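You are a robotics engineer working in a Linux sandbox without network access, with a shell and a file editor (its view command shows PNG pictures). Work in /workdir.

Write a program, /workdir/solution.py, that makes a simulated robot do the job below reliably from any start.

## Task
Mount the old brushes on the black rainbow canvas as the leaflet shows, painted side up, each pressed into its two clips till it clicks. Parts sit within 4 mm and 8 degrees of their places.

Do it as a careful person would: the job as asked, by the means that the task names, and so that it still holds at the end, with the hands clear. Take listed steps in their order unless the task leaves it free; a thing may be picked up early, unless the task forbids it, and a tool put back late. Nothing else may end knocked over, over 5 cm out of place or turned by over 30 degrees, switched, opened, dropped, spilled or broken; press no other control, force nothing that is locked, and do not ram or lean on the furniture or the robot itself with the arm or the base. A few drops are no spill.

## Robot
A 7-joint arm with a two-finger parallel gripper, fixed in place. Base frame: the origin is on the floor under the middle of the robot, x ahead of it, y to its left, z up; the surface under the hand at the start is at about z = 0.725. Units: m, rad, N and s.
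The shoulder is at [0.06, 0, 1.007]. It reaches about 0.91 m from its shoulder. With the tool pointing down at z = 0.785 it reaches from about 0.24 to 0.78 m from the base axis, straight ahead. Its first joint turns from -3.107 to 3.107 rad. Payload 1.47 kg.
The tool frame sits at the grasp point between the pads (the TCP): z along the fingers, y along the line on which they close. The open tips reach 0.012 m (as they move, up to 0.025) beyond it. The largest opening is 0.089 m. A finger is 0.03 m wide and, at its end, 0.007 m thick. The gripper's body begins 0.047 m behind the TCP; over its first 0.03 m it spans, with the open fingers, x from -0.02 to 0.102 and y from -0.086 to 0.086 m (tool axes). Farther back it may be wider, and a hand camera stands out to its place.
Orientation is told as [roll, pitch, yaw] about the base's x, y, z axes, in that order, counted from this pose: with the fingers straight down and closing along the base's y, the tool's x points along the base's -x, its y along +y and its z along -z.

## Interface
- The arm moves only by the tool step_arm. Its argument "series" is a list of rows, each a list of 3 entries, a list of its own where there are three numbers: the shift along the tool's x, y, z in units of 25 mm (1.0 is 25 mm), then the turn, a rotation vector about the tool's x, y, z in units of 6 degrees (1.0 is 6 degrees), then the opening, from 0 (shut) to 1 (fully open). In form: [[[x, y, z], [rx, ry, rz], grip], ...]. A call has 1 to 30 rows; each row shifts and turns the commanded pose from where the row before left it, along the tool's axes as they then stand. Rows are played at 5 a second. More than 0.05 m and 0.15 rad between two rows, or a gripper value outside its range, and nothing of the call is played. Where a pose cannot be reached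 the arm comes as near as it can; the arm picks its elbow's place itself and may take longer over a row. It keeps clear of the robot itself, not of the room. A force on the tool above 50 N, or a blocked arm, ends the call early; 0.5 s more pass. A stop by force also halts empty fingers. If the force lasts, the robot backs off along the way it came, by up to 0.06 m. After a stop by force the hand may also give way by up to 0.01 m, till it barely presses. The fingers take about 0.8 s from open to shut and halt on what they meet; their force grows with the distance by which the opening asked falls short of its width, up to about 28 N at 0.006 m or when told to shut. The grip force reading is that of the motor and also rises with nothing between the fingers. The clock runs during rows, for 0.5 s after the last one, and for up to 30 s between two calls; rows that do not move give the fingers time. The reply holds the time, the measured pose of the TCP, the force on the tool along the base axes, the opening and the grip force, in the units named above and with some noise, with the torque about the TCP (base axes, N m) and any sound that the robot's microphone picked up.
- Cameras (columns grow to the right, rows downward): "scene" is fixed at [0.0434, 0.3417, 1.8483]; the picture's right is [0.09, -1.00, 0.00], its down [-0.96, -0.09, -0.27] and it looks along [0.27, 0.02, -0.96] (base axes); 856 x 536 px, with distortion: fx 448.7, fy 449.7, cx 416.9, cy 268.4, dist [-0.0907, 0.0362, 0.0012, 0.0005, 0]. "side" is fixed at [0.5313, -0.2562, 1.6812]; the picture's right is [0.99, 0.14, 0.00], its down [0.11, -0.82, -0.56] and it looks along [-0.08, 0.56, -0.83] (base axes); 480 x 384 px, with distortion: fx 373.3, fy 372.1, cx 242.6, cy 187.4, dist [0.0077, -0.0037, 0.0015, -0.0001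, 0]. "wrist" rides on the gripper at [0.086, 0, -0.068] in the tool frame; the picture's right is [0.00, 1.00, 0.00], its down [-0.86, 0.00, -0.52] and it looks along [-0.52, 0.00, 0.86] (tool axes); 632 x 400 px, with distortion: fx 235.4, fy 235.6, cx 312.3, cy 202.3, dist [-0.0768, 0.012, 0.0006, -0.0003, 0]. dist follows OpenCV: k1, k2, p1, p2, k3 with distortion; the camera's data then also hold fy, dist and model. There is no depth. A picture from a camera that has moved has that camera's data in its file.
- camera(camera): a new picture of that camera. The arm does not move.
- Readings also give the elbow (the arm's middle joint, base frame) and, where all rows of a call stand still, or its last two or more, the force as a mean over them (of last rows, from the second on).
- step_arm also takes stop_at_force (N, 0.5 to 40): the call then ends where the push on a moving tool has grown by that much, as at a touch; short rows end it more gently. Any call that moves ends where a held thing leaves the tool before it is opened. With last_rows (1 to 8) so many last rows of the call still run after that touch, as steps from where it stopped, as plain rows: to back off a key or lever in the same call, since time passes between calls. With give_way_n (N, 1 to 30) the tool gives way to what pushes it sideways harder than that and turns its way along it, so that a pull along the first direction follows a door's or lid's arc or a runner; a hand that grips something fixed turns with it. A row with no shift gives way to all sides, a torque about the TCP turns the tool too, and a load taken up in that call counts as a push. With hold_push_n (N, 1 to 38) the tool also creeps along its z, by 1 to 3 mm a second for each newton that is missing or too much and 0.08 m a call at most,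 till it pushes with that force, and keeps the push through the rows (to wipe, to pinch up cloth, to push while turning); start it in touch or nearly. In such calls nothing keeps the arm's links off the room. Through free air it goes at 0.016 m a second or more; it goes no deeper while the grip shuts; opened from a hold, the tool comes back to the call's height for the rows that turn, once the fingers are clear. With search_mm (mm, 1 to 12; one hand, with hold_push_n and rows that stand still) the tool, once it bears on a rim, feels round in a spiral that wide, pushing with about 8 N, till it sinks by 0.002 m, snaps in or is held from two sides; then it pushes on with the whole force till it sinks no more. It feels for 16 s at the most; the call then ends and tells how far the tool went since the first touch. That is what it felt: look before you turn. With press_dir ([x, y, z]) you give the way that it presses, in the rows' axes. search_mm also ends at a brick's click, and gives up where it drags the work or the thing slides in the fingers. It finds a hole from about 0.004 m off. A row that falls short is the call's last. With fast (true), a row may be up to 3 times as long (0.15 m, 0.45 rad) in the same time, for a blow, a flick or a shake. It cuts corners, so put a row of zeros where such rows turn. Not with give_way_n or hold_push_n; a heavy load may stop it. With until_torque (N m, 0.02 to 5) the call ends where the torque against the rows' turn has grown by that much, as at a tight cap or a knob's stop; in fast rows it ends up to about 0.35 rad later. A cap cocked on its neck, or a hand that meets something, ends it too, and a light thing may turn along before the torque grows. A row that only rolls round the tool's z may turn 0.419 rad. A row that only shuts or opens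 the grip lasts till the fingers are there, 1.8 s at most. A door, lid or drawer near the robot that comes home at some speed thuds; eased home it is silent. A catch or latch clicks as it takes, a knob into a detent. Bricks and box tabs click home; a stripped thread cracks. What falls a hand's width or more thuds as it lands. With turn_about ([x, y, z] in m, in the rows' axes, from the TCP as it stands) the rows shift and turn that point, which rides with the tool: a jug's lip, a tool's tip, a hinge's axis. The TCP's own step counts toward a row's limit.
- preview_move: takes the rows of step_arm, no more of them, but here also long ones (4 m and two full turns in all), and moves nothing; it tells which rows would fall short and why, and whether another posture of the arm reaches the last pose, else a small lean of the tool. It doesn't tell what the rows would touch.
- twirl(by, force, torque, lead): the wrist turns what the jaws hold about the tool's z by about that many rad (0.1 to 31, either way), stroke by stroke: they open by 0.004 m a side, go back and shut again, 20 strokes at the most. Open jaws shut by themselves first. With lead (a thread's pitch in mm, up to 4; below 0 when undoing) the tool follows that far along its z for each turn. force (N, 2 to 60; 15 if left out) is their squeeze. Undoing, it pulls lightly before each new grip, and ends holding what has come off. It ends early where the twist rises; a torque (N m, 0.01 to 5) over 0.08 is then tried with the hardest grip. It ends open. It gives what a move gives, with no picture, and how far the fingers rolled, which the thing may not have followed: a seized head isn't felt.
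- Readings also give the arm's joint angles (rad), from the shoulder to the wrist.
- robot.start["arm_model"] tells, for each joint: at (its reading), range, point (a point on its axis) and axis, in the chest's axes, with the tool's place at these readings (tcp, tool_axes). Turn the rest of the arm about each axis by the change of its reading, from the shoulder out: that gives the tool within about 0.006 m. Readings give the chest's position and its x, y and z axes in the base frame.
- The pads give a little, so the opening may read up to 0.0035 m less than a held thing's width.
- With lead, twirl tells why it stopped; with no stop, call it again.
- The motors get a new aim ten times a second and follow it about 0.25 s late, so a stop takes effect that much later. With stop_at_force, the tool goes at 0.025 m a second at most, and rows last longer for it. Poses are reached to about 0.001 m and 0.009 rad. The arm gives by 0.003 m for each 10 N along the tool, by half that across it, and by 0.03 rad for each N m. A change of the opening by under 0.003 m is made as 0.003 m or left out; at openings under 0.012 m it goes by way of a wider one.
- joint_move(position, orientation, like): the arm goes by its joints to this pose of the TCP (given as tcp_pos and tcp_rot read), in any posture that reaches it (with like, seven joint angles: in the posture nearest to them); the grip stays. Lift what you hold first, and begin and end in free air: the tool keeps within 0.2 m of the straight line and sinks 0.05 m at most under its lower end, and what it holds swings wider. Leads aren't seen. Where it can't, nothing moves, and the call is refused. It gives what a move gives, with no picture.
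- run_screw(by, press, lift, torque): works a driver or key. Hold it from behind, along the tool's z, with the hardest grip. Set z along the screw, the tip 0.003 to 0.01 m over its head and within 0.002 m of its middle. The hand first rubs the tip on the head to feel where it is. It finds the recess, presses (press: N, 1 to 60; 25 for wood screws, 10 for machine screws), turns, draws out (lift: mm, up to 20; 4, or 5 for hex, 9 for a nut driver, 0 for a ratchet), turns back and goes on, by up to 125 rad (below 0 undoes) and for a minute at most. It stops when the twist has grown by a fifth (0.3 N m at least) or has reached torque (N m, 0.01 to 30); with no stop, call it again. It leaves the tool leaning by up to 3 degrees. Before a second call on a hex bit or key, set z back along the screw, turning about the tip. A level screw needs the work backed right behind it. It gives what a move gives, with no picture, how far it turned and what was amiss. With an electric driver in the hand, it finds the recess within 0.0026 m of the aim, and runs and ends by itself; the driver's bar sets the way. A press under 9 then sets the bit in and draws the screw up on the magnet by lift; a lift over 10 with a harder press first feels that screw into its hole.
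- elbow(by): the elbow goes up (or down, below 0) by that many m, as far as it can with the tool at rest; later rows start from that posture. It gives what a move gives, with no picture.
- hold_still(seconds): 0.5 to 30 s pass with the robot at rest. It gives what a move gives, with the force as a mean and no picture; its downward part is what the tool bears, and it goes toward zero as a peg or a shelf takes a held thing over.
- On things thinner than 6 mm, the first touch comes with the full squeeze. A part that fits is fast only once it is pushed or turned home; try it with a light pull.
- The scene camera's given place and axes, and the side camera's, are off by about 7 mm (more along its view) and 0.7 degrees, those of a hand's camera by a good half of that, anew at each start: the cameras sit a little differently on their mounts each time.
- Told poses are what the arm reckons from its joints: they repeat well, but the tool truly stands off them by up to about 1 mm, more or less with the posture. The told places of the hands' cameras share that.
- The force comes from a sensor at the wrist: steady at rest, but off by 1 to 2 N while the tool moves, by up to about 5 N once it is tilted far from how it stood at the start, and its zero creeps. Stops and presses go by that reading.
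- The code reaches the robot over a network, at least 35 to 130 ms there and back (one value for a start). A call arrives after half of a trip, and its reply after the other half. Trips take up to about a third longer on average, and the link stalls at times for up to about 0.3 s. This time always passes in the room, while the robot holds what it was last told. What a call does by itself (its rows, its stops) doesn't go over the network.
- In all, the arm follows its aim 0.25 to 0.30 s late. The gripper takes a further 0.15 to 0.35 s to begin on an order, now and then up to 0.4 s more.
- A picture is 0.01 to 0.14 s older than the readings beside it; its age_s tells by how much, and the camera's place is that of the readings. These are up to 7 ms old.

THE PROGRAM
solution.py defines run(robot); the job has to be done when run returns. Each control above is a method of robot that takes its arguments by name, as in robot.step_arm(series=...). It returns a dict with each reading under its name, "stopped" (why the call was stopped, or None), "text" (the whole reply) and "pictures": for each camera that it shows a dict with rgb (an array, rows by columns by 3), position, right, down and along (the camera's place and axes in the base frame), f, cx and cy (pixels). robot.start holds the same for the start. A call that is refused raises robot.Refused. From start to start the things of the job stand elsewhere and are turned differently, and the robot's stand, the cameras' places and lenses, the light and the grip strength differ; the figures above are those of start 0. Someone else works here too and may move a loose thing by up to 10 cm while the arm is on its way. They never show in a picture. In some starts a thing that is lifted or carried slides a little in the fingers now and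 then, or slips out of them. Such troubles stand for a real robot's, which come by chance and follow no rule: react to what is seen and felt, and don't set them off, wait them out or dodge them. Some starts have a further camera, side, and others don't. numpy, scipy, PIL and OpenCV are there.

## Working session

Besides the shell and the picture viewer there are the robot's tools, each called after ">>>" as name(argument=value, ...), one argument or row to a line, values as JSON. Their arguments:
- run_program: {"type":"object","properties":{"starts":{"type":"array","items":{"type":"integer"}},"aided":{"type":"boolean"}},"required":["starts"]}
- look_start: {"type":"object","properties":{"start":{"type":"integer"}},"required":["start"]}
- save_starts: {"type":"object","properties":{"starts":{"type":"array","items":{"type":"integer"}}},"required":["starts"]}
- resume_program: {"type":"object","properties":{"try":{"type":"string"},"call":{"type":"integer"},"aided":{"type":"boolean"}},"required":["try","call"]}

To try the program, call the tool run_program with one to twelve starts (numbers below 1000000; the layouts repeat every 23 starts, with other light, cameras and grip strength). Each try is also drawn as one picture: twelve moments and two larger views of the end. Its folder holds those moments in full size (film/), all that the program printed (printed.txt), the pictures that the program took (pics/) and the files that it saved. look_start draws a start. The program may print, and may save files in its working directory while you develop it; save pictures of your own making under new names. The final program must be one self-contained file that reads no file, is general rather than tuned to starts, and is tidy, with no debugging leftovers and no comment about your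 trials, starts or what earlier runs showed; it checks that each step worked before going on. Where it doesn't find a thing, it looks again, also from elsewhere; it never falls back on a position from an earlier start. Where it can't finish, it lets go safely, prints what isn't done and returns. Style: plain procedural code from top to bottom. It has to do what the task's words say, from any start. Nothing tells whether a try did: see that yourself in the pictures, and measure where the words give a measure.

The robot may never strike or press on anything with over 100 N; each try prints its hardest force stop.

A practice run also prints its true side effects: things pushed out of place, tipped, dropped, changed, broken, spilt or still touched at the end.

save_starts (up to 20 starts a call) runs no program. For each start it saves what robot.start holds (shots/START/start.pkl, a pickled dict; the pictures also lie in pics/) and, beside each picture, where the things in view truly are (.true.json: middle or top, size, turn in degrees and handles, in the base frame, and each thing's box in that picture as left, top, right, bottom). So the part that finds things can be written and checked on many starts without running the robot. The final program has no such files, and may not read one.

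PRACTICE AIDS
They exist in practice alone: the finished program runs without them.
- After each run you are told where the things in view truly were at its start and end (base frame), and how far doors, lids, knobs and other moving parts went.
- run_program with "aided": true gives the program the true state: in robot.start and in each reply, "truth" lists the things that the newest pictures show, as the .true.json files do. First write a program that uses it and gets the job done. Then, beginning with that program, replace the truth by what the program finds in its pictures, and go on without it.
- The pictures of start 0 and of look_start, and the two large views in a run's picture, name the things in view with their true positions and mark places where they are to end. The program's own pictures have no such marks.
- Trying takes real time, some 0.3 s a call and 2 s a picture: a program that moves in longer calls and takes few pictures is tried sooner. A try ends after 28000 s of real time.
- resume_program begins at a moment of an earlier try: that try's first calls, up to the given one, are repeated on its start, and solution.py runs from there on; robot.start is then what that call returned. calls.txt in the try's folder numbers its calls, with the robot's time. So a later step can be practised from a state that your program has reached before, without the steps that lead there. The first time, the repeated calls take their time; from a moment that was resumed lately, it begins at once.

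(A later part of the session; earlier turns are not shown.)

```bash
cd /workdir && cat src/b_cam.py src/c_canvas.py src/d_arm.py
```

```text
# ---------------------------------------------------------------- cameras

def make_view(picture, on_hand=True, opening=0.0):
    u, _, vt = np.linalg.svd(np.array([picture["right"], picture["down"], picture["along"]], float).T)
    return SimpleNamespace(rgb=np.asarray(picture["rgb"], np.float32), axes=u @ vt, on_hand=on_hand, opening=opening,
                           place=np.array(picture["position"], float), dist=np.array(picture.get("dist", [0] * 5), float),
                           focal=np.array([picture["f"], picture.get("fy", picture["f"])], float),
                           middle=np.array([picture["cx"], picture["cy"]], float))


def eye(view):
    """Place and axes of a view's camera, corrected for how the hand camera sits on its mount."""
    if not view.on_hand:
        return view.place, view.axes
    return view.place + view.axes @ S.mount[:3], view.axes @ turn(S.mount[3:])


def project(view, points):
    place, axes = eye(view)
    c = (points - place) @ axes
    depth = np.maximum(c[..., 2], 0.5 * np.hypot(c[..., 0], c[..., 1]) + 1e-9)
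    x, y = c[..., 0] / depth, c[..., 1] / depth
    k1, k2, p1, p2, k3 = view.dist
    r2 = x * x + y * y
    k = 1 + r2 * (k1 + r2 * (k2 + r2 * k3))
    bent = np.stack([x * k + 2 * p1 * x * y + p2 * (r2 + 2 * x * x), y * k + p1 * (r2 + 2 * y * y) + 2 * p2 * x * y], -1)
    return bent * view.focal + view.middle


def sample(view, points, image=None):
    """Colours at a 2-d array of points, and where these are in the picture and not behind the fingers."""
    px = project(view, points).astype(np.float32)
    height, width = view.rgb.shape[:2]
    x, y = px[..., 0], px[..., 1]
    seen = (x > 1) & (x < width - 2) & (y > 1) & (y < height - 2)
    if view.on_hand:
        side, down = np.abs(x - view.middle[0]) / view.focal[0], (y - view.middle[1]) / view.focal[1]
        inner = view.opening * 4.0
        outer = inner + 0.17 + 0.55 * np.maximum(down - 0.1, 0) + 1.5 * np.maximum(down - 0.5, 0)
        seen &= ~((down > 0.06) & (side > inner - 0.04) & (side < outer)) & (down < 0.6)
    return cv2.remap(view.rgb if image is None else image, x, y, cv2.INTER_LINEAR), seen


def grid(origin, across, along):
    """Points origin + across[j] + along[i] as rows by columns."""
    return origin + across[None, :, :] + along[:, None, :]


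def peak(values):
    """Index of each row's maximum, refined by a parabola, and its height."""
    rows = np.arange(len(values))
    i = np.clip(values.argmax(1), 1, values.shape[1] - 2)
    a, b, c = values[rows, i - 1], values[rows, i], values[rows, i + 1]
    return i + np.clip(0.5 * (a - c) / np.minimum(a - 2 * b + c, -1e-9), -1, 1), b


# ---------------------------------------------------------------- canvas

def canvas_axes(canvas=None):
    yaw = (S.canvas if canvas is None else canvas)[2]
    return level(yaw), level(yaw + np.pi / 2)


def on_canvas(u, v, height=0.0, canvas=None):
    """Base-frame place of canvas coordinates; a canvas pose is [x, y, yaw]."""
    canvas = S.canvas if canvas is None else canvas
    eu, ev = canvas_axes(canvas)
    return np.append(canvas[:2], CANVAS_Z) + np.multiply.outer(u, eu) + np.multiply.outer(v, ev) + np.multiply.outer(height, UP)


def in_canvas(points, canvas=None):
    canvas = S.canvas if canvas is None else canvas
    return (points - np.append(canvas[:2], CANVAS_Z)) @ np.array([*canvas_axes(canvas), UP]).T


def spot_canvas(view):
    """Rough canvas pose from its row of paint bands and its black face, with the match's quality."""
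    step, size, pad = 0.005, 360, 64
    ticks = (np.arange(size) - size / 2) * step
    points = grid(np.array([0.06, 0, CANVAS_Z]), np.outer(ticks, [1, 0, 0]), np.outer(ticks, [0, 1, 0]))
    rgb, seen = sample(view, points, cv2.GaussianBlur(view.rgb, (0, 0), 1.5))
    rgb = cv2.GaussianBlur(rgb, (0, 0), 1.0)
    marks = [((k - 3) * 0.054 + du, -0.108, PAINT_RGB[k]) for k in range(7) for du in (-0.014, 0.014)]
    marks += [(u, v, [65, 65, 68]) for u in (-0.185, -0.06, 0.06, 0.185) for v in (-0.02, 0.108)]
    marks += [(u, v, [185, 170, 135]) for u, v in ((-0.216, -0.1), (0.216, -0.1), (-0.216, 0.1), (0.216, 0.1),
                                                   (-0.1, 0.14), (0.1, 0.14))]
    opponent = np.array([[1, -1, 0], [0.5, 0.5, -1], [0.25, 0.25, 0.25]], np.float32).T
    wanted = np.array([m[2] for m in marks], np.float32) @ opponent
    wanted[:, 2] -= wanted[:, 2].mean()
    found = rgb @ opponent
    found[..., 2] -= np.percentile(view.rgb, [25, 90]).mean() * 0.75
    found = np.pad(found * seen[..., None], ((pad, pad), (pad, pad), (0, 0)))
    energy, seen = (found ** 2).sum(-1), np.pad(seen, pad).astype(np.float32)
    best = (-1, None)
    for yaw in np.radians(np.arange(0, 360, 4)):
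        product, power = np.zeros((2, size, size), np.float32)
        for (u, v, _), colour in zip(marks, wanted):
            dx, dy = pad + np.round((level(yaw) * u + level(yaw + np.pi / 2) * v)[:2] / step).astype(int)
            window = np.s_[dy:dy + size, dx:dx + size]
            product += found[window] @ colour
            power += energy[window] + (1 - seen[window]) * 0.3 * (colour @ colour)
        match = product / np.sqrt((power + 1) * (wanted ** 2).sum())
        at = np.unravel_index(match.argmax(), match.shape)
        if match[at] > best[0]:
            best = (match[at], np.append(points[at][:2], wrap(yaw)))
    return best[1], best[0]


def canvas_marks(view, canvas, reach, free_lanes):
    """Finds the canvas's edges and chalk lines near where they are expected.

    Rows: the pixel's ray in camera axes, the line's normal in (u, v), its offset along that, a weight."""
    camera = in_canvas(eye(view)[0], canvas)
    spots = []
    for sign in (-1, 1):
        if sign * camera[0] < HALF_U + 0.005:
            spots += [(sign * HALF_U, v, sign, 0, 0) for v in np.arange(-0.04, 0.12, 0.008)]
        if sign * camera[1] < HALF_V + 0.005:
            spots += [(u, sign * HALF_V, 0, sign, 0) for u in np.arange(-0.192, 0.193, 0.008)]
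    if reach < 0.007:
        spots += [(LANE_U[k], v, 1, 0, 1) for k in free_lanes for v in np.arange(-0.02, PEG_V[k] - 0.014, 0.012)]
    spots = np.array(spots)
    step = 0.0003
    offsets = np.arange(-reach - 0.003, reach + 0.003, step)
    normal, chalk = spots[:, 2:4], spots[:, 4] > 0
    profiles, seen = 0, True
    for slide in np.linspace(-0.003, 0.003, 5):
        uv = spots[:, None, :2] + offsets[None, :, None] * normal[:, None] + slide * normal[:, None, ::-1]
        rgb, visible = sample(view, on_canvas(uv[..., 0], uv[..., 1], canvas=canvas))
        profiles, seen = profiles + rgb / 5, seen & visible.all(1)
    profiles = cv2.GaussianBlur(profiles, (9, 1), 1.7)
    grey = profiles.mean(-1)
    ridge = grey[:, 10:-10] - np.maximum(grey[:, 2:-18], grey[:, 18:-2])
    change = profiles[:, 13:-7] - profiles[:, 7:-13]
    edge = np.where(normal[:, 1:] < 0, np.linalg.norm(change, axis=-1), change.mean(-1))
    index, strength = peak(np.where(chalk[:, None], ridge, edge))
    shift = offsets[10] + index * step
    good = seen & (strength > np.where(chalk, 4, 12)) & (np.abs(shift) < reach - 2 * step)
    uv = spots[:, :2] + shift[:, None] * normal
    place, axes = eye(view)
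    rays = (on_canvas(uv[:, 0], uv[:, 1], canvas=canvas) - place) @ axes
    return np.column_stack([rays, normal, (spots[:, :2] * normal).sum(1), np.where(chalk, 1, 0.3)])[good], seen.sum()


def mark_errors(view, marks, canvas):
    place, axes = eye(view)
    rays = marks[:, :3] @ axes.T
    points = in_canvas(place + rays * ((CANVAS_Z - place[2]) / rays[:, 2])[:, None], canvas)
    return (points[:, :2] * marks[:, 3:5]).sum(1) - marks[:, 5]


def fit_canvas(views, canvas, reaches, calibrate=False, free_lanes=range(14)):
    """Refines a canvas pose, and the camera's mounting if asked. Gives the pose and the share of marks that agree."""
    def errors(x):
        if calibrate:
            S.mount = x[3:]
        fit = [mark_errors(view, m, x[:3]) * m[:, 6] / scale for view, (m, _) in zip(views, marks)]
        return np.concatenate(fit + [(x[:3] - canvas) / [0.03, 0.03, 0.2], x[3:] / 0.02])

    for reach in reaches:
        marks = [canvas_marks(view, canvas, reach, free_lanes) for view in views]
        scale = max(reach / 15, 0.0004)
        first = np.append(canvas, S.mount) if calibrate else canvas
        x = least_squares(errors, first, loss="cauchy", x_scale=0.001, max_nfev=30).x
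        errors(x)
        canvas = x[:3]
    agree = np.concatenate([m[np.abs(mark_errors(view, m, canvas)) < 0.0012] for view, (m, _) in zip(views, marks)])
    both_ways = min(np.count_nonzero(agree[:, 3]), np.count_nonzero(agree[:, 4])) >= 8
    return canvas, both_ways * len(agree) / max(sum(count for _, count in marks), 1)


def pegs_seen(views, canvas):
    """The share of the pegs in view whose bright caps are where a canvas pose puts them."""
    angle, radius, found = np.arange(16) * np.pi / 4, np.repeat([0.001, 0.0045], 8), []
    points = on_canvas(LANE_U[:, None] + radius * np.cos(angle), PEG_V[:, None] + radius * np.sin(angle), PEG_HEIGHT, canvas)
    for view in views:
        rgb, seen = sample(view, points)
        light = np.log(rgb.min(-1) + 10)[seen.all(1)]
        found += [np.percentile(row[:8], 75) - np.median(row[8:]) > 0.17 for row in light]
    return np.mean(found or [0.0])


# ---------------------------------------------------------------- leaflet and room

LEAFLET_LEAN = np.radians(27)
LEAFLET_PICTURES = np.array([[[-148, 87], [-44, 71], [-57, 13], [-164, 31]], [[45, 81], [153, 81], [153, 12], [45, 12]]]) / 1000


def spot_leaflet(views):
    """Pose [x, y, yaw] of the leaflet's front edge from the two dark pictures at its foot, with their contrast."""
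    pairs = []
    for corners in LEAFLET_PICTURES:
        for a, b in zip(corners, np.roll(corners, -1, 0)):
            inward = unit([(b - a)[1], -(b - a)[0]])
            pairs += [[a + t * (b - a) + d * inward for d in (0.008, -0.008)] for t in (0.2, 0.5, 0.8)]
    pairs = np.array(pairs).reshape(-1, 2)
    best = np.append(on_canvas(0, 0.2)[:2], S.canvas[2])
    for span, count in (([0.16, 0.16, 0.35], (41, 41, 15)), ([0.01, 0.01, 0.05], (11, 11, 11))):
        poses = best + np.stack(np.meshgrid(*[np.linspace(-s, s, n) for s, n in zip(span, count)]), -1).reshape(-1, 3)
        cos, sin, back = np.cos(poses[:, 2:]), np.sin(poses[:, 2:]), pairs[:, 1] * np.sin(LEAFLET_LEAN)
        points = np.stack([poses[:, :1] + cos * pairs[:, 0] - sin * back, poses[:, 1:2] + sin * pairs[:, 0] + cos * back,
                           TABLE_Z + 0 * cos + pairs[:, 1] * np.cos(LEAFLET_LEAN)], -1)
        total, number = 0, 0
        for view in views:
            white, seen = sample(view, points, np.log(cv2.GaussianBlur(view.rgb.min(-1), (0, 0), 2.0) + 30))
            seen = seen[:, ::2] & seen[:, 1::2]
            total, number = total + np.clip(white[:, 1::2] - white[:, ::2], -1, 2) * seen, number + seen
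        contrast = (total / np.maximum(number, 1)).mean(1)
        best = poses[contrast.argmax()]
    return best, contrast.max()


def leaflet_gap(points):
    across, back, _ = in_canvas(points, S.leaflet).T
    height = points[:, 2] - TABLE_Z
    front = height * np.sin(LEAFLET_LEAN) - back * np.cos(LEAFLET_LEAN)
    return np.linalg.norm(np.maximum([np.abs(across) - 0.21, np.max([front, back - 0.193, height - 0.265], 0)], 0), axis=0)


def room_gap(points):
    """Distance of points from the leaflet, and from the wall, sill and shelf round the table."""
    u, v, height = in_canvas(points, S.room).T
    return np.min([leaflet_gap(points), 0.4 - v, np.maximum(0.31 - v, 0.262 - height), np.maximum(u + 0.61, -0.08 - v)], 0)


# ---------------------------------------------------------------- arm

FULL_OPENING = 0.089
FINGER_END = 0.0245
CAMERA_AT = np.array([0.086, 0, -0.068])
CAMERA_AXES = np.array([[0, 1, 0], [-0.857, 0, -0.515], [-0.515, 0, 0.857]]).T
CARRY_Z = CANVAS_Z + 0.085
# Balls [x, y, z, radius] in tool axes that cover the camera, the gripper's body and the wrist.
HAND = np.array([[x, y, z, 0.002] for x in (0.06, 0.105) for y in (-0.023, 0.023) for z in (-0.047, -0.095)]
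                + [[0, y, z, 0.025] for y in (-0.045, 0.045) for z in (-0.06, -0.1)]
                + [[0.05, 0, -0.125, 0.03], [0, 0, -0.15, 0.055], [0, 0, -0.2, 0.05], [0, 0, -0.25, 0.055]])


def tool_axes(heading, lean=(0, 0, 0)):
    """Tool with the camera toward heading, and the fingers swung from straight down by the level vector lean."""
    return turn(np.cross(lean, UP)) @ np.array([level(heading), level(heading - np.pi / 2), -UP]).T


def heading_and_lean(axes):
    flat = axes[:, 2] * [1, 1, 0]
    lean = flat * np.arctan2(np.linalg.norm(flat), -axes[2, 2]) / (np.linalg.norm(flat) + 1e-12)
    return bearing(turn(np.cross(lean, UP)).T @ axes[:, 0]), lean


def outward(place):
    return bearing(place - S.shoulder)


def winding(place, axes):
    """How far the wrist is turned from having the camera on the side away from the robot."""
    return wrap(heading_and_lean(axes)[0] - outward(place))


def forward(joints):
    model, spin, shift, axes, points = S.model, np.eye(3), S.chest, [], []
    for axis, point, angle in zip(model["axis"], model["point"], joints - model["at"]):
        axes.append(spin @ axis)
        points.append(spin @ point + shift)
        spin = spin @ turn(axis * angle)
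        shift = points[-1] - spin @ point
    return spin @ model["tcp"] + shift, spin @ model["tool_axes"].T, np.array(axes), np.array(points)


def plain_joints(place, axes):
    """Joint angles for a pose with the elbow up, or None if the pose is too near the arm's limits."""
    joints, free = np.array([outward(place), 0.4, 0, 1.8, 0, 0.9, -winding(place, axes)]), [0, 1, 3, 4, 5, 6]
    for _ in range(25):
        at, turned, joint_axes, points = forward(joints)
        error = np.append(place - at, 0.3 * cv2.Rodrigues(axes @ turned.T)[0])
        if np.linalg.norm(error) < 2e-4:
            inside = 0.62 < joints[3] < 3.1 and joints[5] > 0.22 and abs(joints[4]) < 1.5 and abs(joints[6]) < 3.02
            return joints if inside else None
        jacobian = np.vstack([np.cross(joint_axes, at - points).T, 0.3 * joint_axes.T])[:, free]
        change = jacobian.T @ np.linalg.solve(jacobian @ jacobian.T + 1e-5 * np.eye(6), error)
        joints[free] += change * min(1, 0.5 / np.abs(change).max())
    return None


def hand_gap(place, axes):
    """Clearance of the hand and of what it holds."""
    balls = HAND if S.held is None else np.vstack([HAND, np.column_stack([S.held, [0.008, 0.008]])])
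    points = place + balls[:, :3] @ axes.T
    return min((room_gap(points) - balls[:, 3]).min(), (points[:len(HAND), 2] - HAND[:, 3]).min() - CANVAS_Z - 0.012)


def pose_gap(place, axes):
    """Clearance of hand and wrist in a pose; below zero if it can't be taken."""
    if np.linalg.norm(place - 0.247 * axes[:, 2] - S.shoulder) > 0.725:
        return -1.0
    joints = plain_joints(place, axes)
    return -1.0 if joints is None else min(hand_gap(place, axes), room_gap(forward(joints)[3][5:6])[0] - 0.085)


def poses_between(start, goal, step=0.045):
    """Poses along a straight line; the wrist turns the way that keeps it off its end stops."""
    (heading, lean), (_, goal_lean) = heading_and_lean(start[1]), heading_and_lean(goal[1])
    spin = winding(*goal) - winding(*start) + wrap(outward(goal[0]) - outward(start[0]))
    count = max(np.linalg.norm(goal[0] - start[0]) / step, np.hypot(spin, np.linalg.norm(goal_lean - lean)) / 0.125, 1)
    return [(start[0] + t * (goal[0] - start[0]), tool_axes(heading + t * spin, lean + t * (goal_lean - lean)))
            for t in np.linspace(0, 1, int(np.ceil(count)) + 1)[1:]]


def note(reply):
    S.place = np.array(reply["tcp_pos"], float)
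    S.axes = Rotation.from_euler("xyz", reply["tcp_rot"]).as_matrix() @ np.diag([-1.0, 1.0, -1.0])
    S.force, S.width = np.array(reply["ft_force"], float), reply["gripper_width"]
    S.joints = np.array(reply["joint angles"], float)
    S.clicked |= any(line.startswith("heard") and ("snap" in line or "click" in line) for line in reply["text"].splitlines())


def play(poses, in_touch=False, **options):
    """Sends the tool through the poses. Tells whether it got through without a stop."""
    for first in range(0, len(poses), 30):
        rows = []
        for place, axes in poses[first:first + 30]:
            shift, spin = (place - S.aim[0]) @ S.aim[1], turn_vector(S.aim[1].T @ axes)
            rows.append([(shift / 0.025).tolist(), (spin / np.radians(6)).tolist(), float(S.opening / FULL_OPENING)])
            S.aim = (place, axes)
        reply = S.robot.step_arm(series=rows, **options)
        note(reply)
        if reply["stopped"] or (not in_touch and np.linalg.norm(S.place - S.aim[0]) > 0.006):
            S.aim = (S.place, S.axes)
            return False
    if not in_touch:
        S.aim = (S.aim[0] + 0.25 * (S.place - S.aim[0]), S.aim[1] @ turn(0.25 * turn_vector(S.aim[1].T @ S.axes)))
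    return True


def move(place, axes=None, step=0.045, **options):
    return play(poses_between(S.aim, (place, S.aim[1] if axes is None else axes), step), **options)


def set_opening(opening):
    S.opening = opening
    play([S.aim], in_touch=True)


def feel_down(place, axes, slow=0.01):
    """Goes to a pose, gently over the last stretch, and stops at a touch. Tells whether it touched."""
    near = (place - slow * axes[:, 2], axes)
    poses = poses_between(S.aim, near, 0.005) + poses_between(near, (place, axes), 0.002)
    return not play(poses, in_touch=True, stop_at_force=4)


def detour(pose):
    """A pose over the canvas's middle row, level with the given one, where the hand can turn freely."""
    u, v, _ = in_canvas(pose[0], S.room)
    place = on_canvas(np.clip(u, -0.42, 0.42), np.clip(v, -0.04, 0.0), pose[0][2] - CANVAS_Z, S.room)
    wound = np.clip(winding(*pose) + wrap(outward(pose[0]) - outward(place)), -2.8, 2.8)
    return place, tool_axes(outward(place) + wound, 0.5 * heading_and_lean(pose[1])[1])


def travel(place, axes, above=0.0):
    """Goes to a pose by a way that keeps clear of the leaflet and, between its ends, above a given height.

    Tells whether it got there; if not, it rises."""
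    start, goal = [(spot + max(above - spot[2], 0) * UP, turned) for spot, turned in (S.aim, (place, axes))]
    wanted = min(0.025, hand_gap(*start) - 0.002, hand_gap(*goal) - 0.002)
    ways = []
    for stops in ([], [detour(start)], [detour(goal)], [detour(start), detour(goal)]):
        stops = [start] + stops + [goal]
        poses = [pose for a, b in zip(stops, stops[1:]) for pose in poses_between(a, b)]
        radius = [np.linalg.norm((pose[0] - S.shoulder)[:2]) for pose in [start] + poses]
        lack = max(wanted - min(hand_gap(*pose) for pose in poses), min(0.27, radius[0], radius[-1]) - 0.005 - min(radius), 0)
        ways.append((lack + 0.0002 * len(stops), poses))
        if lack == 0:
            break
    up = poses_between(S.aim, start, 0.025) if above > S.aim[0][2] else []
    if play(up + min(ways, key=lambda way: way[0])[1] + poses_between(goal, (place, axes), 0.025) + [(place, axes)] * (above > place[2])):
        return True
    move(S.aim[0] + 0.04 * UP, step=0.01)
    return False


def straighten_arm():
    """Swings the elbow back over the hand, which must stand high in free air."""
    joints = plain_joints(*S.aim)
    if joints is not None and abs(S.joints[2]) > 0.3:
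        orientation = Rotation.from_matrix(S.aim[1] @ np.diag([-1.0, 1.0, -1.0])).as_euler("xyz")
        try:
            note(S.robot.joint_move(position=S.aim[0].tolist(), orientation=orientation.tolist(), like=joints.tolist()))
        except S.robot.Refused:
            note(S.robot.elbow(by=0.3))
        S.aim = (S.place, S.axes)


def go_home():
    """Parks the hand high above the table's front, with the arm in its plain posture."""
    heading = outward(on_canvas(0, 0, canvas=S.room))
    travel(S.shoulder * [1, 1, 0] + 0.38 * level(heading) + 1.05 * UP, tool_axes(heading))
    straighten_arm()


def rise(by):
    """Draws the hand up along its fingers, as far as the arm reaches."""
    return move(S.aim[0] - by * S.aim[1][:, 2], step=0.02)


def held_fast(free_force):
    """Tries what the fingers have shut on with a light pull. Tells whether it resists, and then eases off again."""
    grip = S.aim
    play([(S.place + 0.004 * UP, grip[1])] * 4, in_touch=True)
    DBG('  pull', free_force, S.force)
    if S.force[2] > free_force[2] - 2.5:
        return False
    play([grip] * 2, in_touch=True)
    return True


def look():
    view = make_view(S.robot.camera(camera="wrist")["pictures"]["wrist"], True, S.width)
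    view.tool = (S.place, S.axes)
    return view


def view_from(place, axes):
    """The geometry of the view that the hand camera would have in a pose, with the fingers shut."""
    return SimpleNamespace(**{**vars(S.first_view), "place": place + axes @ CAMERA_AT, "axes": axes @ CAMERA_AXES, "opening": 0.0})


def look_from(u, v, height, heading, lean):
    """Takes a picture from a place over the canvas's frame, or from the nearest one that the arm can take."""
    heading = S.room[2] + np.pi / 2 + np.radians(heading)
    axes = tool_axes(heading, np.radians(lean) * level(heading))
    place = on_canvas(u, v, height, S.room) - axes @ CAMERA_AT
    middle = S.shoulder * [1, 1, 0] + 0.4 * level(outward(place)) + place[2] * UP
    for share in np.linspace(0, 1, 21):
        if pose_gap(place + share * (middle - place), axes) > 0.03:
            break
    travel(place + share * (middle - place), axes)
    return look()
```

```bash
cd /workdir && cat src/e_brush.py src/dev.py; cat short.sh lane.sh fin.py
```

```text
# ---------------------------------------------------------------- seeing brushes

# Stretches in log-chroma (red over green, yellow over blue), pale to full: the seven paints, table and wood, grey.
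TINTS = np.array([[[-0.15, 0.35], [-0.27, 0.7]], [[0.0, 0.36], [0.09, 1.2]], [[0.29, 0.6], [0.48, 0.98]],
                  [[0.45, 0.25], [1.0, 0.6]], [[0.17, -0.06], [0.55, 0.05]], [[0.2, -0.18], [0.45, -0.33]],
                  [[-0.17, -0.28], [-0.47, -0.7]], [[0.02, 0.1], [0.23, 0.42]], [[0.0, 0.0], [0.02, 0.1]]], np.float32)


def chroma(rgb):
    log = np.log(rgb + 20)
    return np.stack([log[..., 0] - log[..., 1], (log[..., 0] + log[..., 1]) / 2 - log[..., 2]], -1)


def paint_map(view, colours):
    """Picture with four channels: how surely a pixel shows one of these paints, its chroma and its log brightness."""
    rgb = cv2.GaussianBlur(view.rgb, (0, 0), 0.6)
    tint, gaps = chroma(rgb) - S.cast, []
    for pale, full in TINTS:
        along = np.clip((tint - pale) @ (full - pale) / ((full - pale) @ (full - pale)), 0, 1)
        off = tint - pale - along[..., None] * (full - pale)
        gaps.append(np.hypot(off[..., 0], off[..., 1]))
    own, other = np.min([gaps[k] for k in colours], 0), np.min(np.delete(gaps, colours, 0), 0)
    return np.dstack([np.clip(0.5 + (other - own) / 0.25, 0, 1), tint, 0.35 * np.log(rgb.mean(-1) + 10)]).astype(np.float32)


def half_width(lane, s):
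    """Half of a brush's width and of its thickness at distances s from the handle's tip."""
    back = LENGTH[lane] - s
    handle = np.minimum(np.interp(s, [0, 0.03, 0.045], [0.0031, 0.0053, RADIUS]), np.interp(back, [0.068, 0.08], [0.0046, RADIUS]))
    if HEAD_WIDTH[lane]:
        head = [np.interp(back, [0.025, 0.068], [end, 0.0046]) for end in (HEAD_WIDTH[lane] / 2, 0.0022)]
    else:
        head = [np.interp(back, [0, 0.005, 0.015, 0.057, 0.068], [0.0008, 0.003, 0.0055, RADIUS, 0.0046])] * 2
    return [np.where(back > 0.068, handle, size) for size in head]


def brush_axes(poses):
    yaw, pitch = poses[..., 3], poses[..., 4]
    return np.stack([np.cos(yaw) * np.cos(pitch), np.sin(yaw) * np.cos(pitch), np.sin(pitch)], -1)


def outline_match(views, maps, lane, poses, margin):
    """How well brush poses [x, y, z, yaw, pitch] match, from 0 to about 1.

    A pose gains by the contrast across its outline, and loses where a bar goes on beyond its ends."""
    length, beyond = LENGTH[lane], margin + np.array([0.001, 0.004, 0.008, 0.014, 0.022])
    s = np.concatenate([np.linspace(0.002, length - 0.002, 36), -beyond, length + beyond])
    within = (s > 0) & (s < length)
    wide, thick = half_width(lane, s)
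    axis = brush_axes(poses)
    line = poses[:, None, :3] + (length / 2 - s)[:, None] * axis[:, None]
    weight = np.append(np.tile(np.where(within, 1, -1.2), 2), [2, 2, 2, 1, 1, 1])
    painted = np.append(np.tile(np.interp(s, [0.02, 0.06], [0, 0.35]), 2), [0, 0, 0, 0.35, 0.35, 0.35])
    total, number = 0, 0
    for view, image in zip(views, maps):
        side = np.cross(axis, eye(view)[0] - poses[:, :3])
        side /= np.linalg.norm(side, axis=1, keepdims=True)
        half = np.sqrt(wide ** 2 + (thick ** 2 - wide ** 2) * side[:, 2:] ** 2)
        points = []
        for out, apart in ((-margin, 0), (margin, 0.008 + HEAD_WIDTH[lane] / 4 * (s > 0))):
            flank = np.where(within, np.maximum(half + out, 0), apart)[..., None] * side[:, None]
            ends = [poses[:, :3] + sign * (length / 2 + out) * axis + t * spread * side
                    for sign, spread in ((1, 0.0012), (-1, HEAD_WIDTH[lane] / 4)) for t in (-1, 0, 1)]
            points += [line - flank, line + flank, np.stack(ends, 1)]
        values, seen = sample(view, np.concatenate(points, 1), image)
        (inside, outside), seen = np.split(values, 2, 1), np.logical_and(*np.split(seen, 2, 1))
        step = np.tanh(np.linalg.norm(inside[..., 1:] - outside[..., 1:], axis=-1) / 0.3) * (1 - outside[..., 0])
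        contrast = painted * (inside[..., 0] - outside[..., 0]) + (1 - painted) * step
        total, number = total + (contrast * seen) @ weight, number + seen @ np.maximum(weight, 0)
    return total / (number + 8)


def fit_brush(views, maps, lane, pose, spread, margins):
    """Refines a brush pose by drawing poses round the best ones so far. Gives the pose and its match."""
    chance, scatter = np.random.default_rng(0), np.diag(np.square(spread))
    highest = CANVAS_Z + (0.028 if np.all(np.abs(in_canvas(pose[:3])[:2]) < [HALF_U + 0.015, HALF_V + 0.015]) else 0.008)
    for margin in margins:
        poses = chance.multivariate_normal(pose, scatter, 200, method="eigh")
        slant = np.abs(np.sin(poses[:, 4])) * LENGTH[lane] / 2
        unlikely = 20 * np.maximum(TABLE_Z + 0.003 + slant - poses[:, 2], 0) + 10 * np.maximum(poses[:, 2] - highest, 0) + 2 * slant
        best = poses[np.argsort(unlikely - outline_match(views, maps, lane, poses, margin))[:20]]
        scatter = (best - pose).T @ (best - pose) / len(best) + np.diag(np.square(margin * np.array([0.1, 0.1, 0.1, 1.5, 1.5])))
        pose = best.mean(0)
    return pose, outline_match(views, maps, lane, pose[None], margins[-1])[0]


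def loose_ground(points, colours):
    """Where paint of these colours belongs to loose brushes: not on the leaflet, in its band or in a filled lane."""
    u, v, _ = np.moveaxis(in_canvas(points), -1, 0)
    across, back, _ = np.moveaxis(in_canvas(points, S.leaflet), -1, 0)
    lane = np.clip(np.round(u / 0.027 + 6.5), 0, 13)
    fixed = np.isin(lane // 2, colours) & ((v < -0.055) | np.isin(lane, S.mounted))
    fixed &= (np.abs(u) < HALF_U + 0.004) & (np.abs(v) < HALF_V + 0.006)
    return (np.abs(u) < 0.59) & (v > -0.35) & (v < 0.42) & ~fixed & ~((np.abs(across) < 0.22) & (back > -0.005))


def spot_bars(views, colours):
    """Rough poses of the strongest bars of these paints on the table."""
    step, maps = 0.0025, [paint_map(view, colours)[..., 0].copy() for view in views]
    u, v = np.meshgrid(np.arange(-0.65, 0.65, step), np.arange(-0.35, 0.42, step))
    x, y = np.meshgrid(*[np.arange(-34, 35) * step] * 2)
    best, poses = np.zeros(u.shape, np.float32), np.zeros(u.shape + (5,))
    for height in (-0.012, 0.006):
        points = on_canvas(u, v, height + 0.018 * ((np.abs(u) < HALF_U) & (np.abs(v) < HALF_V)))
        paint, number = 0, 0.5
        for view, image in zip(views, maps):
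            values, seen = sample(view, points, image)
            weight = seen * (eye(view)[0][2] - CANVAS_Z) ** 2 / ((eye(view)[0] - points) ** 2).sum(-1) * 2
            paint, number = paint + values * weight, number + weight
        paint = (paint / number * loose_ground(points, colours)).astype(np.float32)
        for angle in np.radians(np.arange(0, 180, 7.5)):
            along, off = np.abs(x * np.cos(angle) + y * np.sin(angle)), np.abs(y * np.cos(angle) - x * np.sin(angle))
            core, flank = (along < 0.08) & (off < 0.006), (along < 0.08) & (off > 0.012) & (off < 0.02)
            response = cv2.filter2D(paint, -1, (core / core.sum() - flank / flank.sum()).astype(np.float32))
            better = response > best
            best[better], poses[better, :3], poses[better, 3] = response[better], points[better], S.canvas[2] + angle
    bars = []
    while len(bars) < 3 + 3 * len(colours) and best.max() > 0.12:
        pose = poses[np.unravel_index(best.argmax(), best.shape)].copy()
        along, off = ((poses[..., :3] - pose[:3]) @ np.array([level(pose[3]), level(pose[3] + np.pi / 2)]).T).transpose(2, 0, 1)
        best[(np.abs(along) < 0.17) & (np.abs(off) < 0.012 + 0.08 * np.abs(along))] = 0
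        bars.append(pose)
    return bars


def end_looks(view, lane, pose, sign):
    """How speckled and how vivid the handle's end (sign 1) or the head (sign -1) of a brush is, or None if it is hidden."""
    along = np.outer(sign * (LENGTH[lane] / 2 - np.arange(0.004, 0.034, 0.0005)), brush_axes(pose))
    rgb, seen = sample(view, grid(pose[:3], along, np.outer(np.linspace(-0.0015, 0.0015, 5), level(pose[3] + np.pi / 2))))
    if seen.mean() < 0.4:
        return None
    light = np.log(rgb.max(-1) + 10)
    vivid = np.median((light + np.linalg.norm(chroma(rgb), axis=-1))[seen]) + np.percentile(light[seen], 25)
    return np.median(np.abs(light - cv2.GaussianBlur(light, (25, 1), 4))[seen]), vivid


def right_way_round(views, lane, pose):
    """How much duller and more speckled the handle's end is than the head: from -1 to 1."""
    ends = [(end_looks(view, lane, pose, 1), end_looks(view, lane, pose, -1)) for view in views]
    signs = [np.tanh(0.6 * np.log((tip[0] + 0.004) / (head[0] + 0.004)) + (head[1] - tip[1]) / 1.2) for tip, head in ends if tip and head]
    return np.mean(signs or [0.0])


def paint_colour(views, pose):
    """The paint that a bar's most colourful pixels show."""
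    points = grid(pose[:3], np.outer(np.linspace(-0.004, 0.004, 5), level(pose[3] + np.pi / 2)),
                  np.outer(np.linspace(-0.08, 0.08, 60), brush_axes(pose)))
    tint = np.concatenate([chroma(rgb[seen]) - S.cast for rgb, seen in (sample(view, points) for view in views)] + [np.zeros((1, 2))])
    vivid = np.linalg.norm(tint - TINTS[7, 0] - np.outer(np.clip(tint[:, 1] - 0.1, 0, 0.3), [0.65, 1]), axis=1)
    hue = bearing(tint[vivid >= np.percentile(vivid, 70)].mean(0))
    return int(np.abs(wrap(bearing(TINTS[:7].mean(1).T) - hue)).argmin())


def match_both_types(views, maps, colour, pose):
    """Fits the flat and the pointed brush of a colour to a bar, either way round: {lane: (pose, match)}."""
    fits = {}
    for lane in (2 * colour, 2 * colour + 1):
        for flip in (0, np.pi):
            poses = np.array([pose + [*(slide * level(pose[3] + swing)), swing + flip, 0]
                              for slide in np.arange(-0.072, 0.073, 0.004) for swing in (-0.06, -0.03, 0, 0.03, 0.06)])
            first = poses[outline_match(views, maps, lane, poses, 0.004).argmax()]
            fit, match = fit_brush(views, maps, lane, first, [0.005, 0.005, 0.008, 0.03, 0.1], [0.004] * 3 + [0.003] * 3 + [0.002] * 4)
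            match += 0.2 * right_way_round(views, lane, fit) - 0.1
            if lane not in fits or match > fits[lane][1]:
                fits[lane] = (fit, match)
    return fits


def sight_of(view, pose):
    """The share of a brush that is in a view and not behind the fingers or the leaflet."""
    line = pose[:3] + np.outer(np.linspace(-0.1, 0.1, 11), level(pose[3]))
    rays = line + np.linspace(0.1, 0.9, 9)[:, None, None] * (eye(view)[0] - line)
    return (sample(view, line[None])[1][0] & (leaflet_gap(rays.reshape(-1, 3)).reshape(9, -1).min(0) > 0)).mean()


def spot_brushes(views, colours, known=()):
    """Adds to the known loose brushes those of these colours: their fits as either type, and how flat their heads look."""
    found, maps = [], {}
    for bar in spot_bars(views, colours):
        merit = [sight_of(view, bar) ** 3 / np.linalg.norm(eye(view)[0] - bar[:3]) for view in views]
        chosen = [i for i in np.argsort(merit)[::-1][:3] if merit[i] >= 0.3 * max(merit)]
        colour = paint_colour([views[i] for i in chosen], bar)
        if colour in colours:
            maps.update({(i, colour): paint_map(views[i], [colour]) for i in chosen if (i, colour) not in maps})
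            fits = match_both_types([views[i] for i in chosen], [maps[i, colour] for i in chosen], colour, bar)
            pose, match = max(fits.values(), key=lambda fit: fit[1])
            found.append(SimpleNamespace(colour=colour, fits=fits, flatness=flatness(fits), pose=pose, match=match))
    brushes = list(known)
    for brush in sorted(found, key=lambda brush: -brush.match):
        if brush.match > 0.28 and not is_mounted(brush.pose) and not any(same_bar(brush.pose, other.pose) for other in brushes):
            brushes.append(brush)
    return brushes


def flatness(fits):
    return sum(match if HEAD_WIDTH[lane] else -match for lane, (_, match) in fits.items())


def same_bar(a, b):
    apart = a[:3] - b[:3]
    return abs(apart @ level(b[3])) < 0.13 and abs(apart @ level(b[3] + np.pi / 2)) < 0.009 and abs(np.sin(a[3] - b[3])) < 0.2


def is_mounted(pose):
    return any(same_bar(pose, lane_pose(lane)) and pose[2] < lane_pose(lane)[2] + 0.007 for lane in S.mounted)


def as_brush(pose, lane):
    return SimpleNamespace(tip=pose[:3] + brush_axes(pose) * LENGTH[lane] / 2, axis=brush_axes(pose))


def see_again(view, lane, guess):
    """Fits both brushes of a lane's colour near a guessed pose in one close view."""
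    maps = [paint_map(view, [lane // 2])]
    poses = np.array([guess + [*(aside * level(guess[3] + np.pi / 2)), swing, 0]
                      for aside in np.arange(-0.03, 0.031, 0.002) for swing in np.arange(-0.24, 0.25, 0.03)])
    return match_both_types([view], maps, lane // 2, poses[outline_match([view], maps, lane, poses, 0.004).argmax()])


def see_in_depth(views, lane, guess):
    """Fits a brush in two close views, from its fit in the first. Gives the pose and its match."""
    maps, place = [paint_map(view, [lane // 2]) for view in views], eye(views[0])[0]
    heights = np.arange(TABLE_Z + 0.003, CANVAS_Z + 0.045, 0.003)
    rays = [guess[:3] + sign * brush_axes(guess) * LENGTH[lane] / 2 - place for sign in (1, -1)]
    tips, heads = (place + np.outer((z.ravel() - place[2]) / ray[2], ray) for z, ray in zip(np.meshgrid(heights, heights), rays))
    axis = (tips - heads) / np.linalg.norm(tips - heads, axis=1, keepdims=True)
    poses = np.column_stack([tips - axis * LENGTH[lane] / 2, bearing(axis.T), np.arcsin(axis[:, 2])])
    first = poses[outline_match(views, maps, lane, poses, 0.003).argmax()]
    pose, _ = fit_brush(views, maps, lane, first, [0.003, 0.003, 0.003, 0.02, 0.04], [0.003] * 3 + [0.0018] * 4 + [0.001] * 5)
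    match = outline_match(views, maps, lane, pose[None], 0.002)[0]
    match = min(match, outline_match(views[1:], maps[1:], lane, pose[None], 0.002)[0] + 0.15)
    for height in (TABLE_Z + RADIUS, REST_Z + RADIUS):
        if abs(pose[2] - height) < 0.002 and abs(pose[4]) < 0.02:
            pose[2], pose[4] = height, 0
    return pose, match


def clutter_beside(view, brush, lane):
    """How much of a rest or of another brush lies beside a brush, for each mm along it and across it (-24 to 24)."""
    along = np.arange(-0.02, LENGTH[lane] + 0.02, 0.001)
    points = grid(brush.tip, np.outer(np.arange(-24, 25) * 0.001, level(bearing(brush.axis) - np.pi / 2)), -np.outer(along, brush.axis))
    values, seen = sample(view, points, paint_map(view, range(7)))
    wood = np.clip(((values[..., 1:3] - S.table_tint) @ [0.55, 0.83] - 0.08) / 0.08, 0, 1)
    return np.where(seen, np.maximum(values[..., 0], wood * (points[..., 2] < REST_Z + 0.003)), 0.3)


def slide_in_hand(before, after):
    """Follows the speckles of the held handle from one picture to a later one.

    Gives its ends in tool axes, or None if it has slid too far to tell."""
    place, axes = before.tool
    spots = grid(S.held[0] - [0, 0, 0.0045], np.outer(np.linspace(-0.0025, 0.0025, 7), [0, 1, 0]),
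                 np.outer(np.arange(0.004, 0.066, 0.0005), unit(S.held[1] - S.held[0]))).reshape(-1, 3)
    spots = spots[sample(before, (place + spots @ axes.T)[None])[1][0]]
    pivot = np.array([0, 0, FINGER_END - 0.0045])
    textures = []
    for view in (before, after):
        grey = np.log(view.rgb.mean(-1) + 10)
        textures.append(cv2.GaussianBlur(grey, (0, 0), 1.0) - cv2.GaussianBlur(grey, (7, 25), 1.0, sigmaY=5))

    def moved(points, slides):
        return np.array([(points - pivot) @ turn([0, tilt, 0]).T + pivot + [along, 0, down] for along, down, tilt in slides])

    def likeness(slides):
        then = sample(before, (place + spots @ axes.T)[None], textures[0])[0][0]
        now, seen = sample(before, place + moved(spots, slides) @ axes.T, textures[1])
        return (now * seen) @ then / np.sqrt(((now * seen) ** 2).sum(1) * (then @ then) + 1e-9)

    best = np.zeros(3)
    unmoved = likeness([best])[0] if len(spots) > 150 else 1.0
    DBG('  likeness', unmoved, len(spots))
    if unmoved > 0.85:
        return S.held
    for span, count in (([0.02, 0.003, 0.24], (81, 3, 13)), ([0.0008, 0.002, 0.04], (9, 5, 9))):
        slides = best + np.stack(np.meshgrid(*[np.linspace(-s, s, n) for s, n in zip(span, count)]), -1).reshape(-1, 3)
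        best = slides[(likeness(slides) - 10 * np.abs(slides[:, 1]) - 0.2 * np.abs(slides[:, 2])).argmax()]
    DBG('  slid', best * 1000, likeness([best])[0])
    if likeness([best])[0] < 0.42:
        return None
    return moved(S.held, [best])[0] if likeness([best])[0] > unmoved + 0.15 else S.held


def lane_brush(lane, height=SEAT_HEIGHT + 0.001):
    return SimpleNamespace(tip=on_canvas(LANE_U[lane], PEG_V[lane] - TIP_TO_PEG, height), axis=canvas_axes()[1])


def lane_pose(lane):
    brush = lane_brush(lane)
    return np.array([*(brush.tip - brush.axis * LENGTH[lane] / 2), bearing(brush.axis), 0])


def read_lane(views, lane):
    """Compares the paint on the handle in a lane, seen from both sides, with that of a brush lying on its clips.

    Gives the roll, how far the tip is short of its place, and how well that accounts for the pictures."""
    brush, tint = lane_brush(lane), unit(PAINT_RGB[lane // 2] - PAINT_RGB[lane // 2].mean())
    along, across = np.arange(-0.008, LENGTH[lane] - 0.082, 0.0005), np.arange(-44, 45) * 0.00025
    shaft = (along > 0.03) & (np.abs(along - middle_offset(lane) + CLIP_GAP / 2) > 0.009)
    rolls, profiles, errors, tip = np.radians(np.arange(-177.5, 181, 2.5)), [], 0, 0
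    for view in views:
        sight = in_canvas(eye(view)[0]) - in_canvas(brush.tip)
        slant = np.arctan2(sight[0], sight[2])
        side = np.cos(slant) * canvas_axes()[0] - np.sin(slant) * UP
        rgb = sample(view, grid(brush.tip, np.outer(across, side), -np.outer(along, brush.axis)))[0]
        paint = rgb @ tint / (rgb.mean(-1) + 60)
        glare = np.clip((rgb.min(-1) - 120) / 60, 0, 1) * (np.abs(across) < 0.005)
        angle = slant + np.arcsin(np.clip(across / RADIUS, -1, 1)) - rolls[:, None] - PAINT_SKEW
        painted = np.clip((np.radians(135) - np.abs(wrap(angle))) / np.radians(30), 0, 1) * (np.abs(across) < RADIUS)
        profiles.append((paint[shaft].mean(0) - np.median(paint[:6]), glare[shaft].mean(0), cv2.GaussianBlur(painted, (13, 1), 2.5)[:, 8:-8]))
        tip = tip + (rgb @ tint)[:, np.abs(across) < 0.003].mean(1)
    full = max(np.percentile([paint[8:-8] for paint, _, _ in profiles], 85), 0.12)
    for paint, glare, model in profiles:
        seen = np.clip(2 * paint / full - 0.4 + glare, 0, 1)
        errors = errors + np.min([np.abs(model - seen[8 + k:81 + k]).mean(1) + 0.001 * k * k for k in range(-7, 8)], 0) / 2
    tip = np.maximum(tip - np.median(tip[:6]), 0)
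    rise = np.convolve(np.log(tip + 0.1 * np.median(tip[32:96]) + 5), [1, 1, 1, 1, 0, -1, -1, -1, -1], "valid")[:60]
    first = np.argmax(rise > 0.55 * rise.max())
    return rolls[errors.argmin()], along[4 + first + rise[first:first + 7].argmax()], 1 - errors.min()


# ---- development only
import pickle, time, traceback
np.set_printoptions(precision=3, suppress=True, linewidth=220)
NAMES = [('flat ' if HEAD_WIDTH[i] else 'pointed ') + COLOURS[i // 2] + ' brush' for i in range(14)]
D = SimpleNamespace(log=[], tag=('survey', -1), truth={}, last=None, calls=0)
OUT = []
def DBG(*a): OUT.append(' '.join(map(str, ('[%d %.0f]' % (D.calls, D.last['t'] if D.last else 0), *[round(float(x), 4) if isinstance(x, (float, np.floating)) else x for x in a]))).replace('\n', ' ').replace('np.float64', '').replace('namespace', ''))
def TAG(*a): D.tag = a
def TRUE_CANVAS():
    t = D.truth['black rainbow canvas']; return np.array([*t['centre'][:2], np.radians(t['yaw'])])
KEYS = {0: [0.228, 0.464], 1: [0.468, -0.256], 2: [0.436, 0.249], 3: [0.043, 0.432], 4: [0.417, 0.333], 5: [0.389, 0.154], 6: [0.445, 0.054], 7: [0.432, 0.255], 8: [0.431, 0.03], 9: [0.436, -0.309], 10: [0.462, -0.03], 11: [0.05, 0.373], 12: [0.247, 0.422], 13: [0.377, 0.106], 14: [0.37, 0.128], 15: [0.213, 0.452], 16: [0.298, 0.321], 17: [0.413, 0.139], 18: [0.449, -0.113], 19: [0.532, -0.027], 20: [0.462, 0.269], 21: [0.427, 0.271], 22: [0.456, -0.08]}
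TEST = {}
def LANES():
    k = min(KEYS, key=lambda k: np.linalg.norm(np.array(KEYS[k]) - S.robot.start['tcp_pos'][:2]))
    return TEST.get(k, range(14))
def PERR(pose, lane):
    t = D.truth.get(NAMES[lane])
    if not t: return ''
    d = pose[:3] - t['centre']; h = level(pose[3])
    return 'err %s z%.4f p%.1f t%d' % ((np.array([d @ h, d @ np.cross(UP, h), d[2]]) * 1000).round(1), pose[2], np.degrees(pose[4]), t['tilt'])
class Rec:
    def __init__(s, robot): s.r = robot; s.start = robot.start; s.Refused = robot.Refused; s.upd(robot.start, 'start')
    def upd(s, r, what):
        for t in r.get('truth') or []:
            old = D.truth.get(t['name']); D.truth[t['name']] = t
            if old and 'rest' not in t['name'] and t['name'] != (NAMES[D.tag[1]] if D.tag[0] in ('shut', 'carry', 'lane') else '') and np.linalg.norm(np.array(old['centre']) - t['centre']) > 0.0045:
                DBG('MOVED', t['name'], old['centre'], t['centre'], old['yaw'], t['yaw'], D.tag)
    def __getattr__(s, name):
        def f(**kw):
            r = getattr(s.r, name)(**kw); D.calls += 1
            if name == 'camera':
                s.upd(r, name)
                D.log.append(dict(tag=D.tag, cam=kw['camera'], pic=r['pictures'][kw['camera']], truth=r.get('truth'), known=dict(D.truth), width=S.width, place=S.place, axes=S.axes, held=S.held, canvas=getattr(S, 'canvas', None), mount=S.mount, call=D.calls))
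                if D.tag[0] in ('carry', 'lane', 'shut') and r.get('truth'):
                    t = D.truth[NAMES[D.tag[1]]]
                    if S.held is not None: DBG('  truth in hand', D.tag[0], ((np.array(t['centre']) - S.place) @ S.axes - S.held.mean(0)) * 1000, t['tilt'])
                    else: DBG('  truth in lane', (in_canvas(np.array(t['centre']), TRUE_CANVAS()) - [LANE_U[D.tag[1]], PEG_V[D.tag[1]] - 0.0053 - LENGTH[D.tag[1]] / 2, SEAT_HEIGHT]) * 1000, t['yaw'] - D.truth['black rainbow canvas']['yaw'], t['tilt'])
            else:
                if 't' in r: D.last = r
                extra = [l for l in r['text'].splitlines() if not l.startswith(('chest', 'elbow:', 'joint a', 't:', 'tcp', 'ft_', 'moment', 'grip', 'stops so', 'joints allow', 'mean force'))]
                if name != 'step_arm' or extra or r['stopped']: DBG('  >', name, str(r['stopped'])[:70], extra, r.get('joint angles'))
                elif not kw.get('stop_at_force') and len(kw['series']) > 1 and np.linalg.norm(np.array(r['tcp_pos']) - S.aim[0]) > 0.003: DBG('  > OFF', (np.array(r['tcp_pos']) - S.aim[0]) * 1000, r['joint angles'], r['ft_force'])
            return r
        return f
_run = run
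def run(robot):
    t0 = time.process_time()
    try: _run(Rec(robot))
    except Exception: print(traceback.format_exc())
    pickle.dump(D.log, open('log.pkl', 'wb'))
    DBG('cpu', time.process_time() - t0, 'pictures', len(D.log))
    open('dbg.txt', 'w').write('\n'.join(OUT) + '\n')
#!/bin/bash
grep -v "  press\|likeness\|heard: snap" $1/dbg.txt | sed -e 's/: the force on the tool changed.*\] \[/ [/' -e 's/\(\.[0-9]\{3\}\)[0-9]*/\1/g' | grep -v "> step_arm stopped in row [0-9]* \[" | uniq -f2 | cut -c1-${2:-170}
#!/bin/bash
# lane.sh dir lane
if [ $2 = 0 ]; then awk '/canvas/{f=1} f{print} /LANE 0/{exit}' $1/dbg.txt; else awk "/LANE $(($2-1)) /{f=1;next} f{print} /LANE $2 /{exit}" $1/dbg.txt; fi | grep -v "  press" | grep -v "\['heard: snap'\]" | sed -e 's/: the force on the tool changed.*\] \[/ [/' -e 's/\(\.[0-9]\{3\}\)[0-9]*/\1/g' | cut -c1-190
import sys,pickle,numpy as np
from solution import *
for d in sys.argv[1:]:
    L=pickle.load(open(d+'/log.pkl','rb'));K=L[-1]['known'];t=K['black rainbow canvas'];c=np.array([*t['centre'][:2],np.radians(t['yaw'])])
    for i,n in enumerate(NAMES):
        b=K[n];print(i,((in_canvas(np.array(b['centre']),c)-[LANE_U[i],PEG_V[i]-0.0053-LENGTH[i]/2,SEAT_HEIGHT])*1000).round(1),b['tilt'],b['foot_top_z'],end=' | ')
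    print()
```

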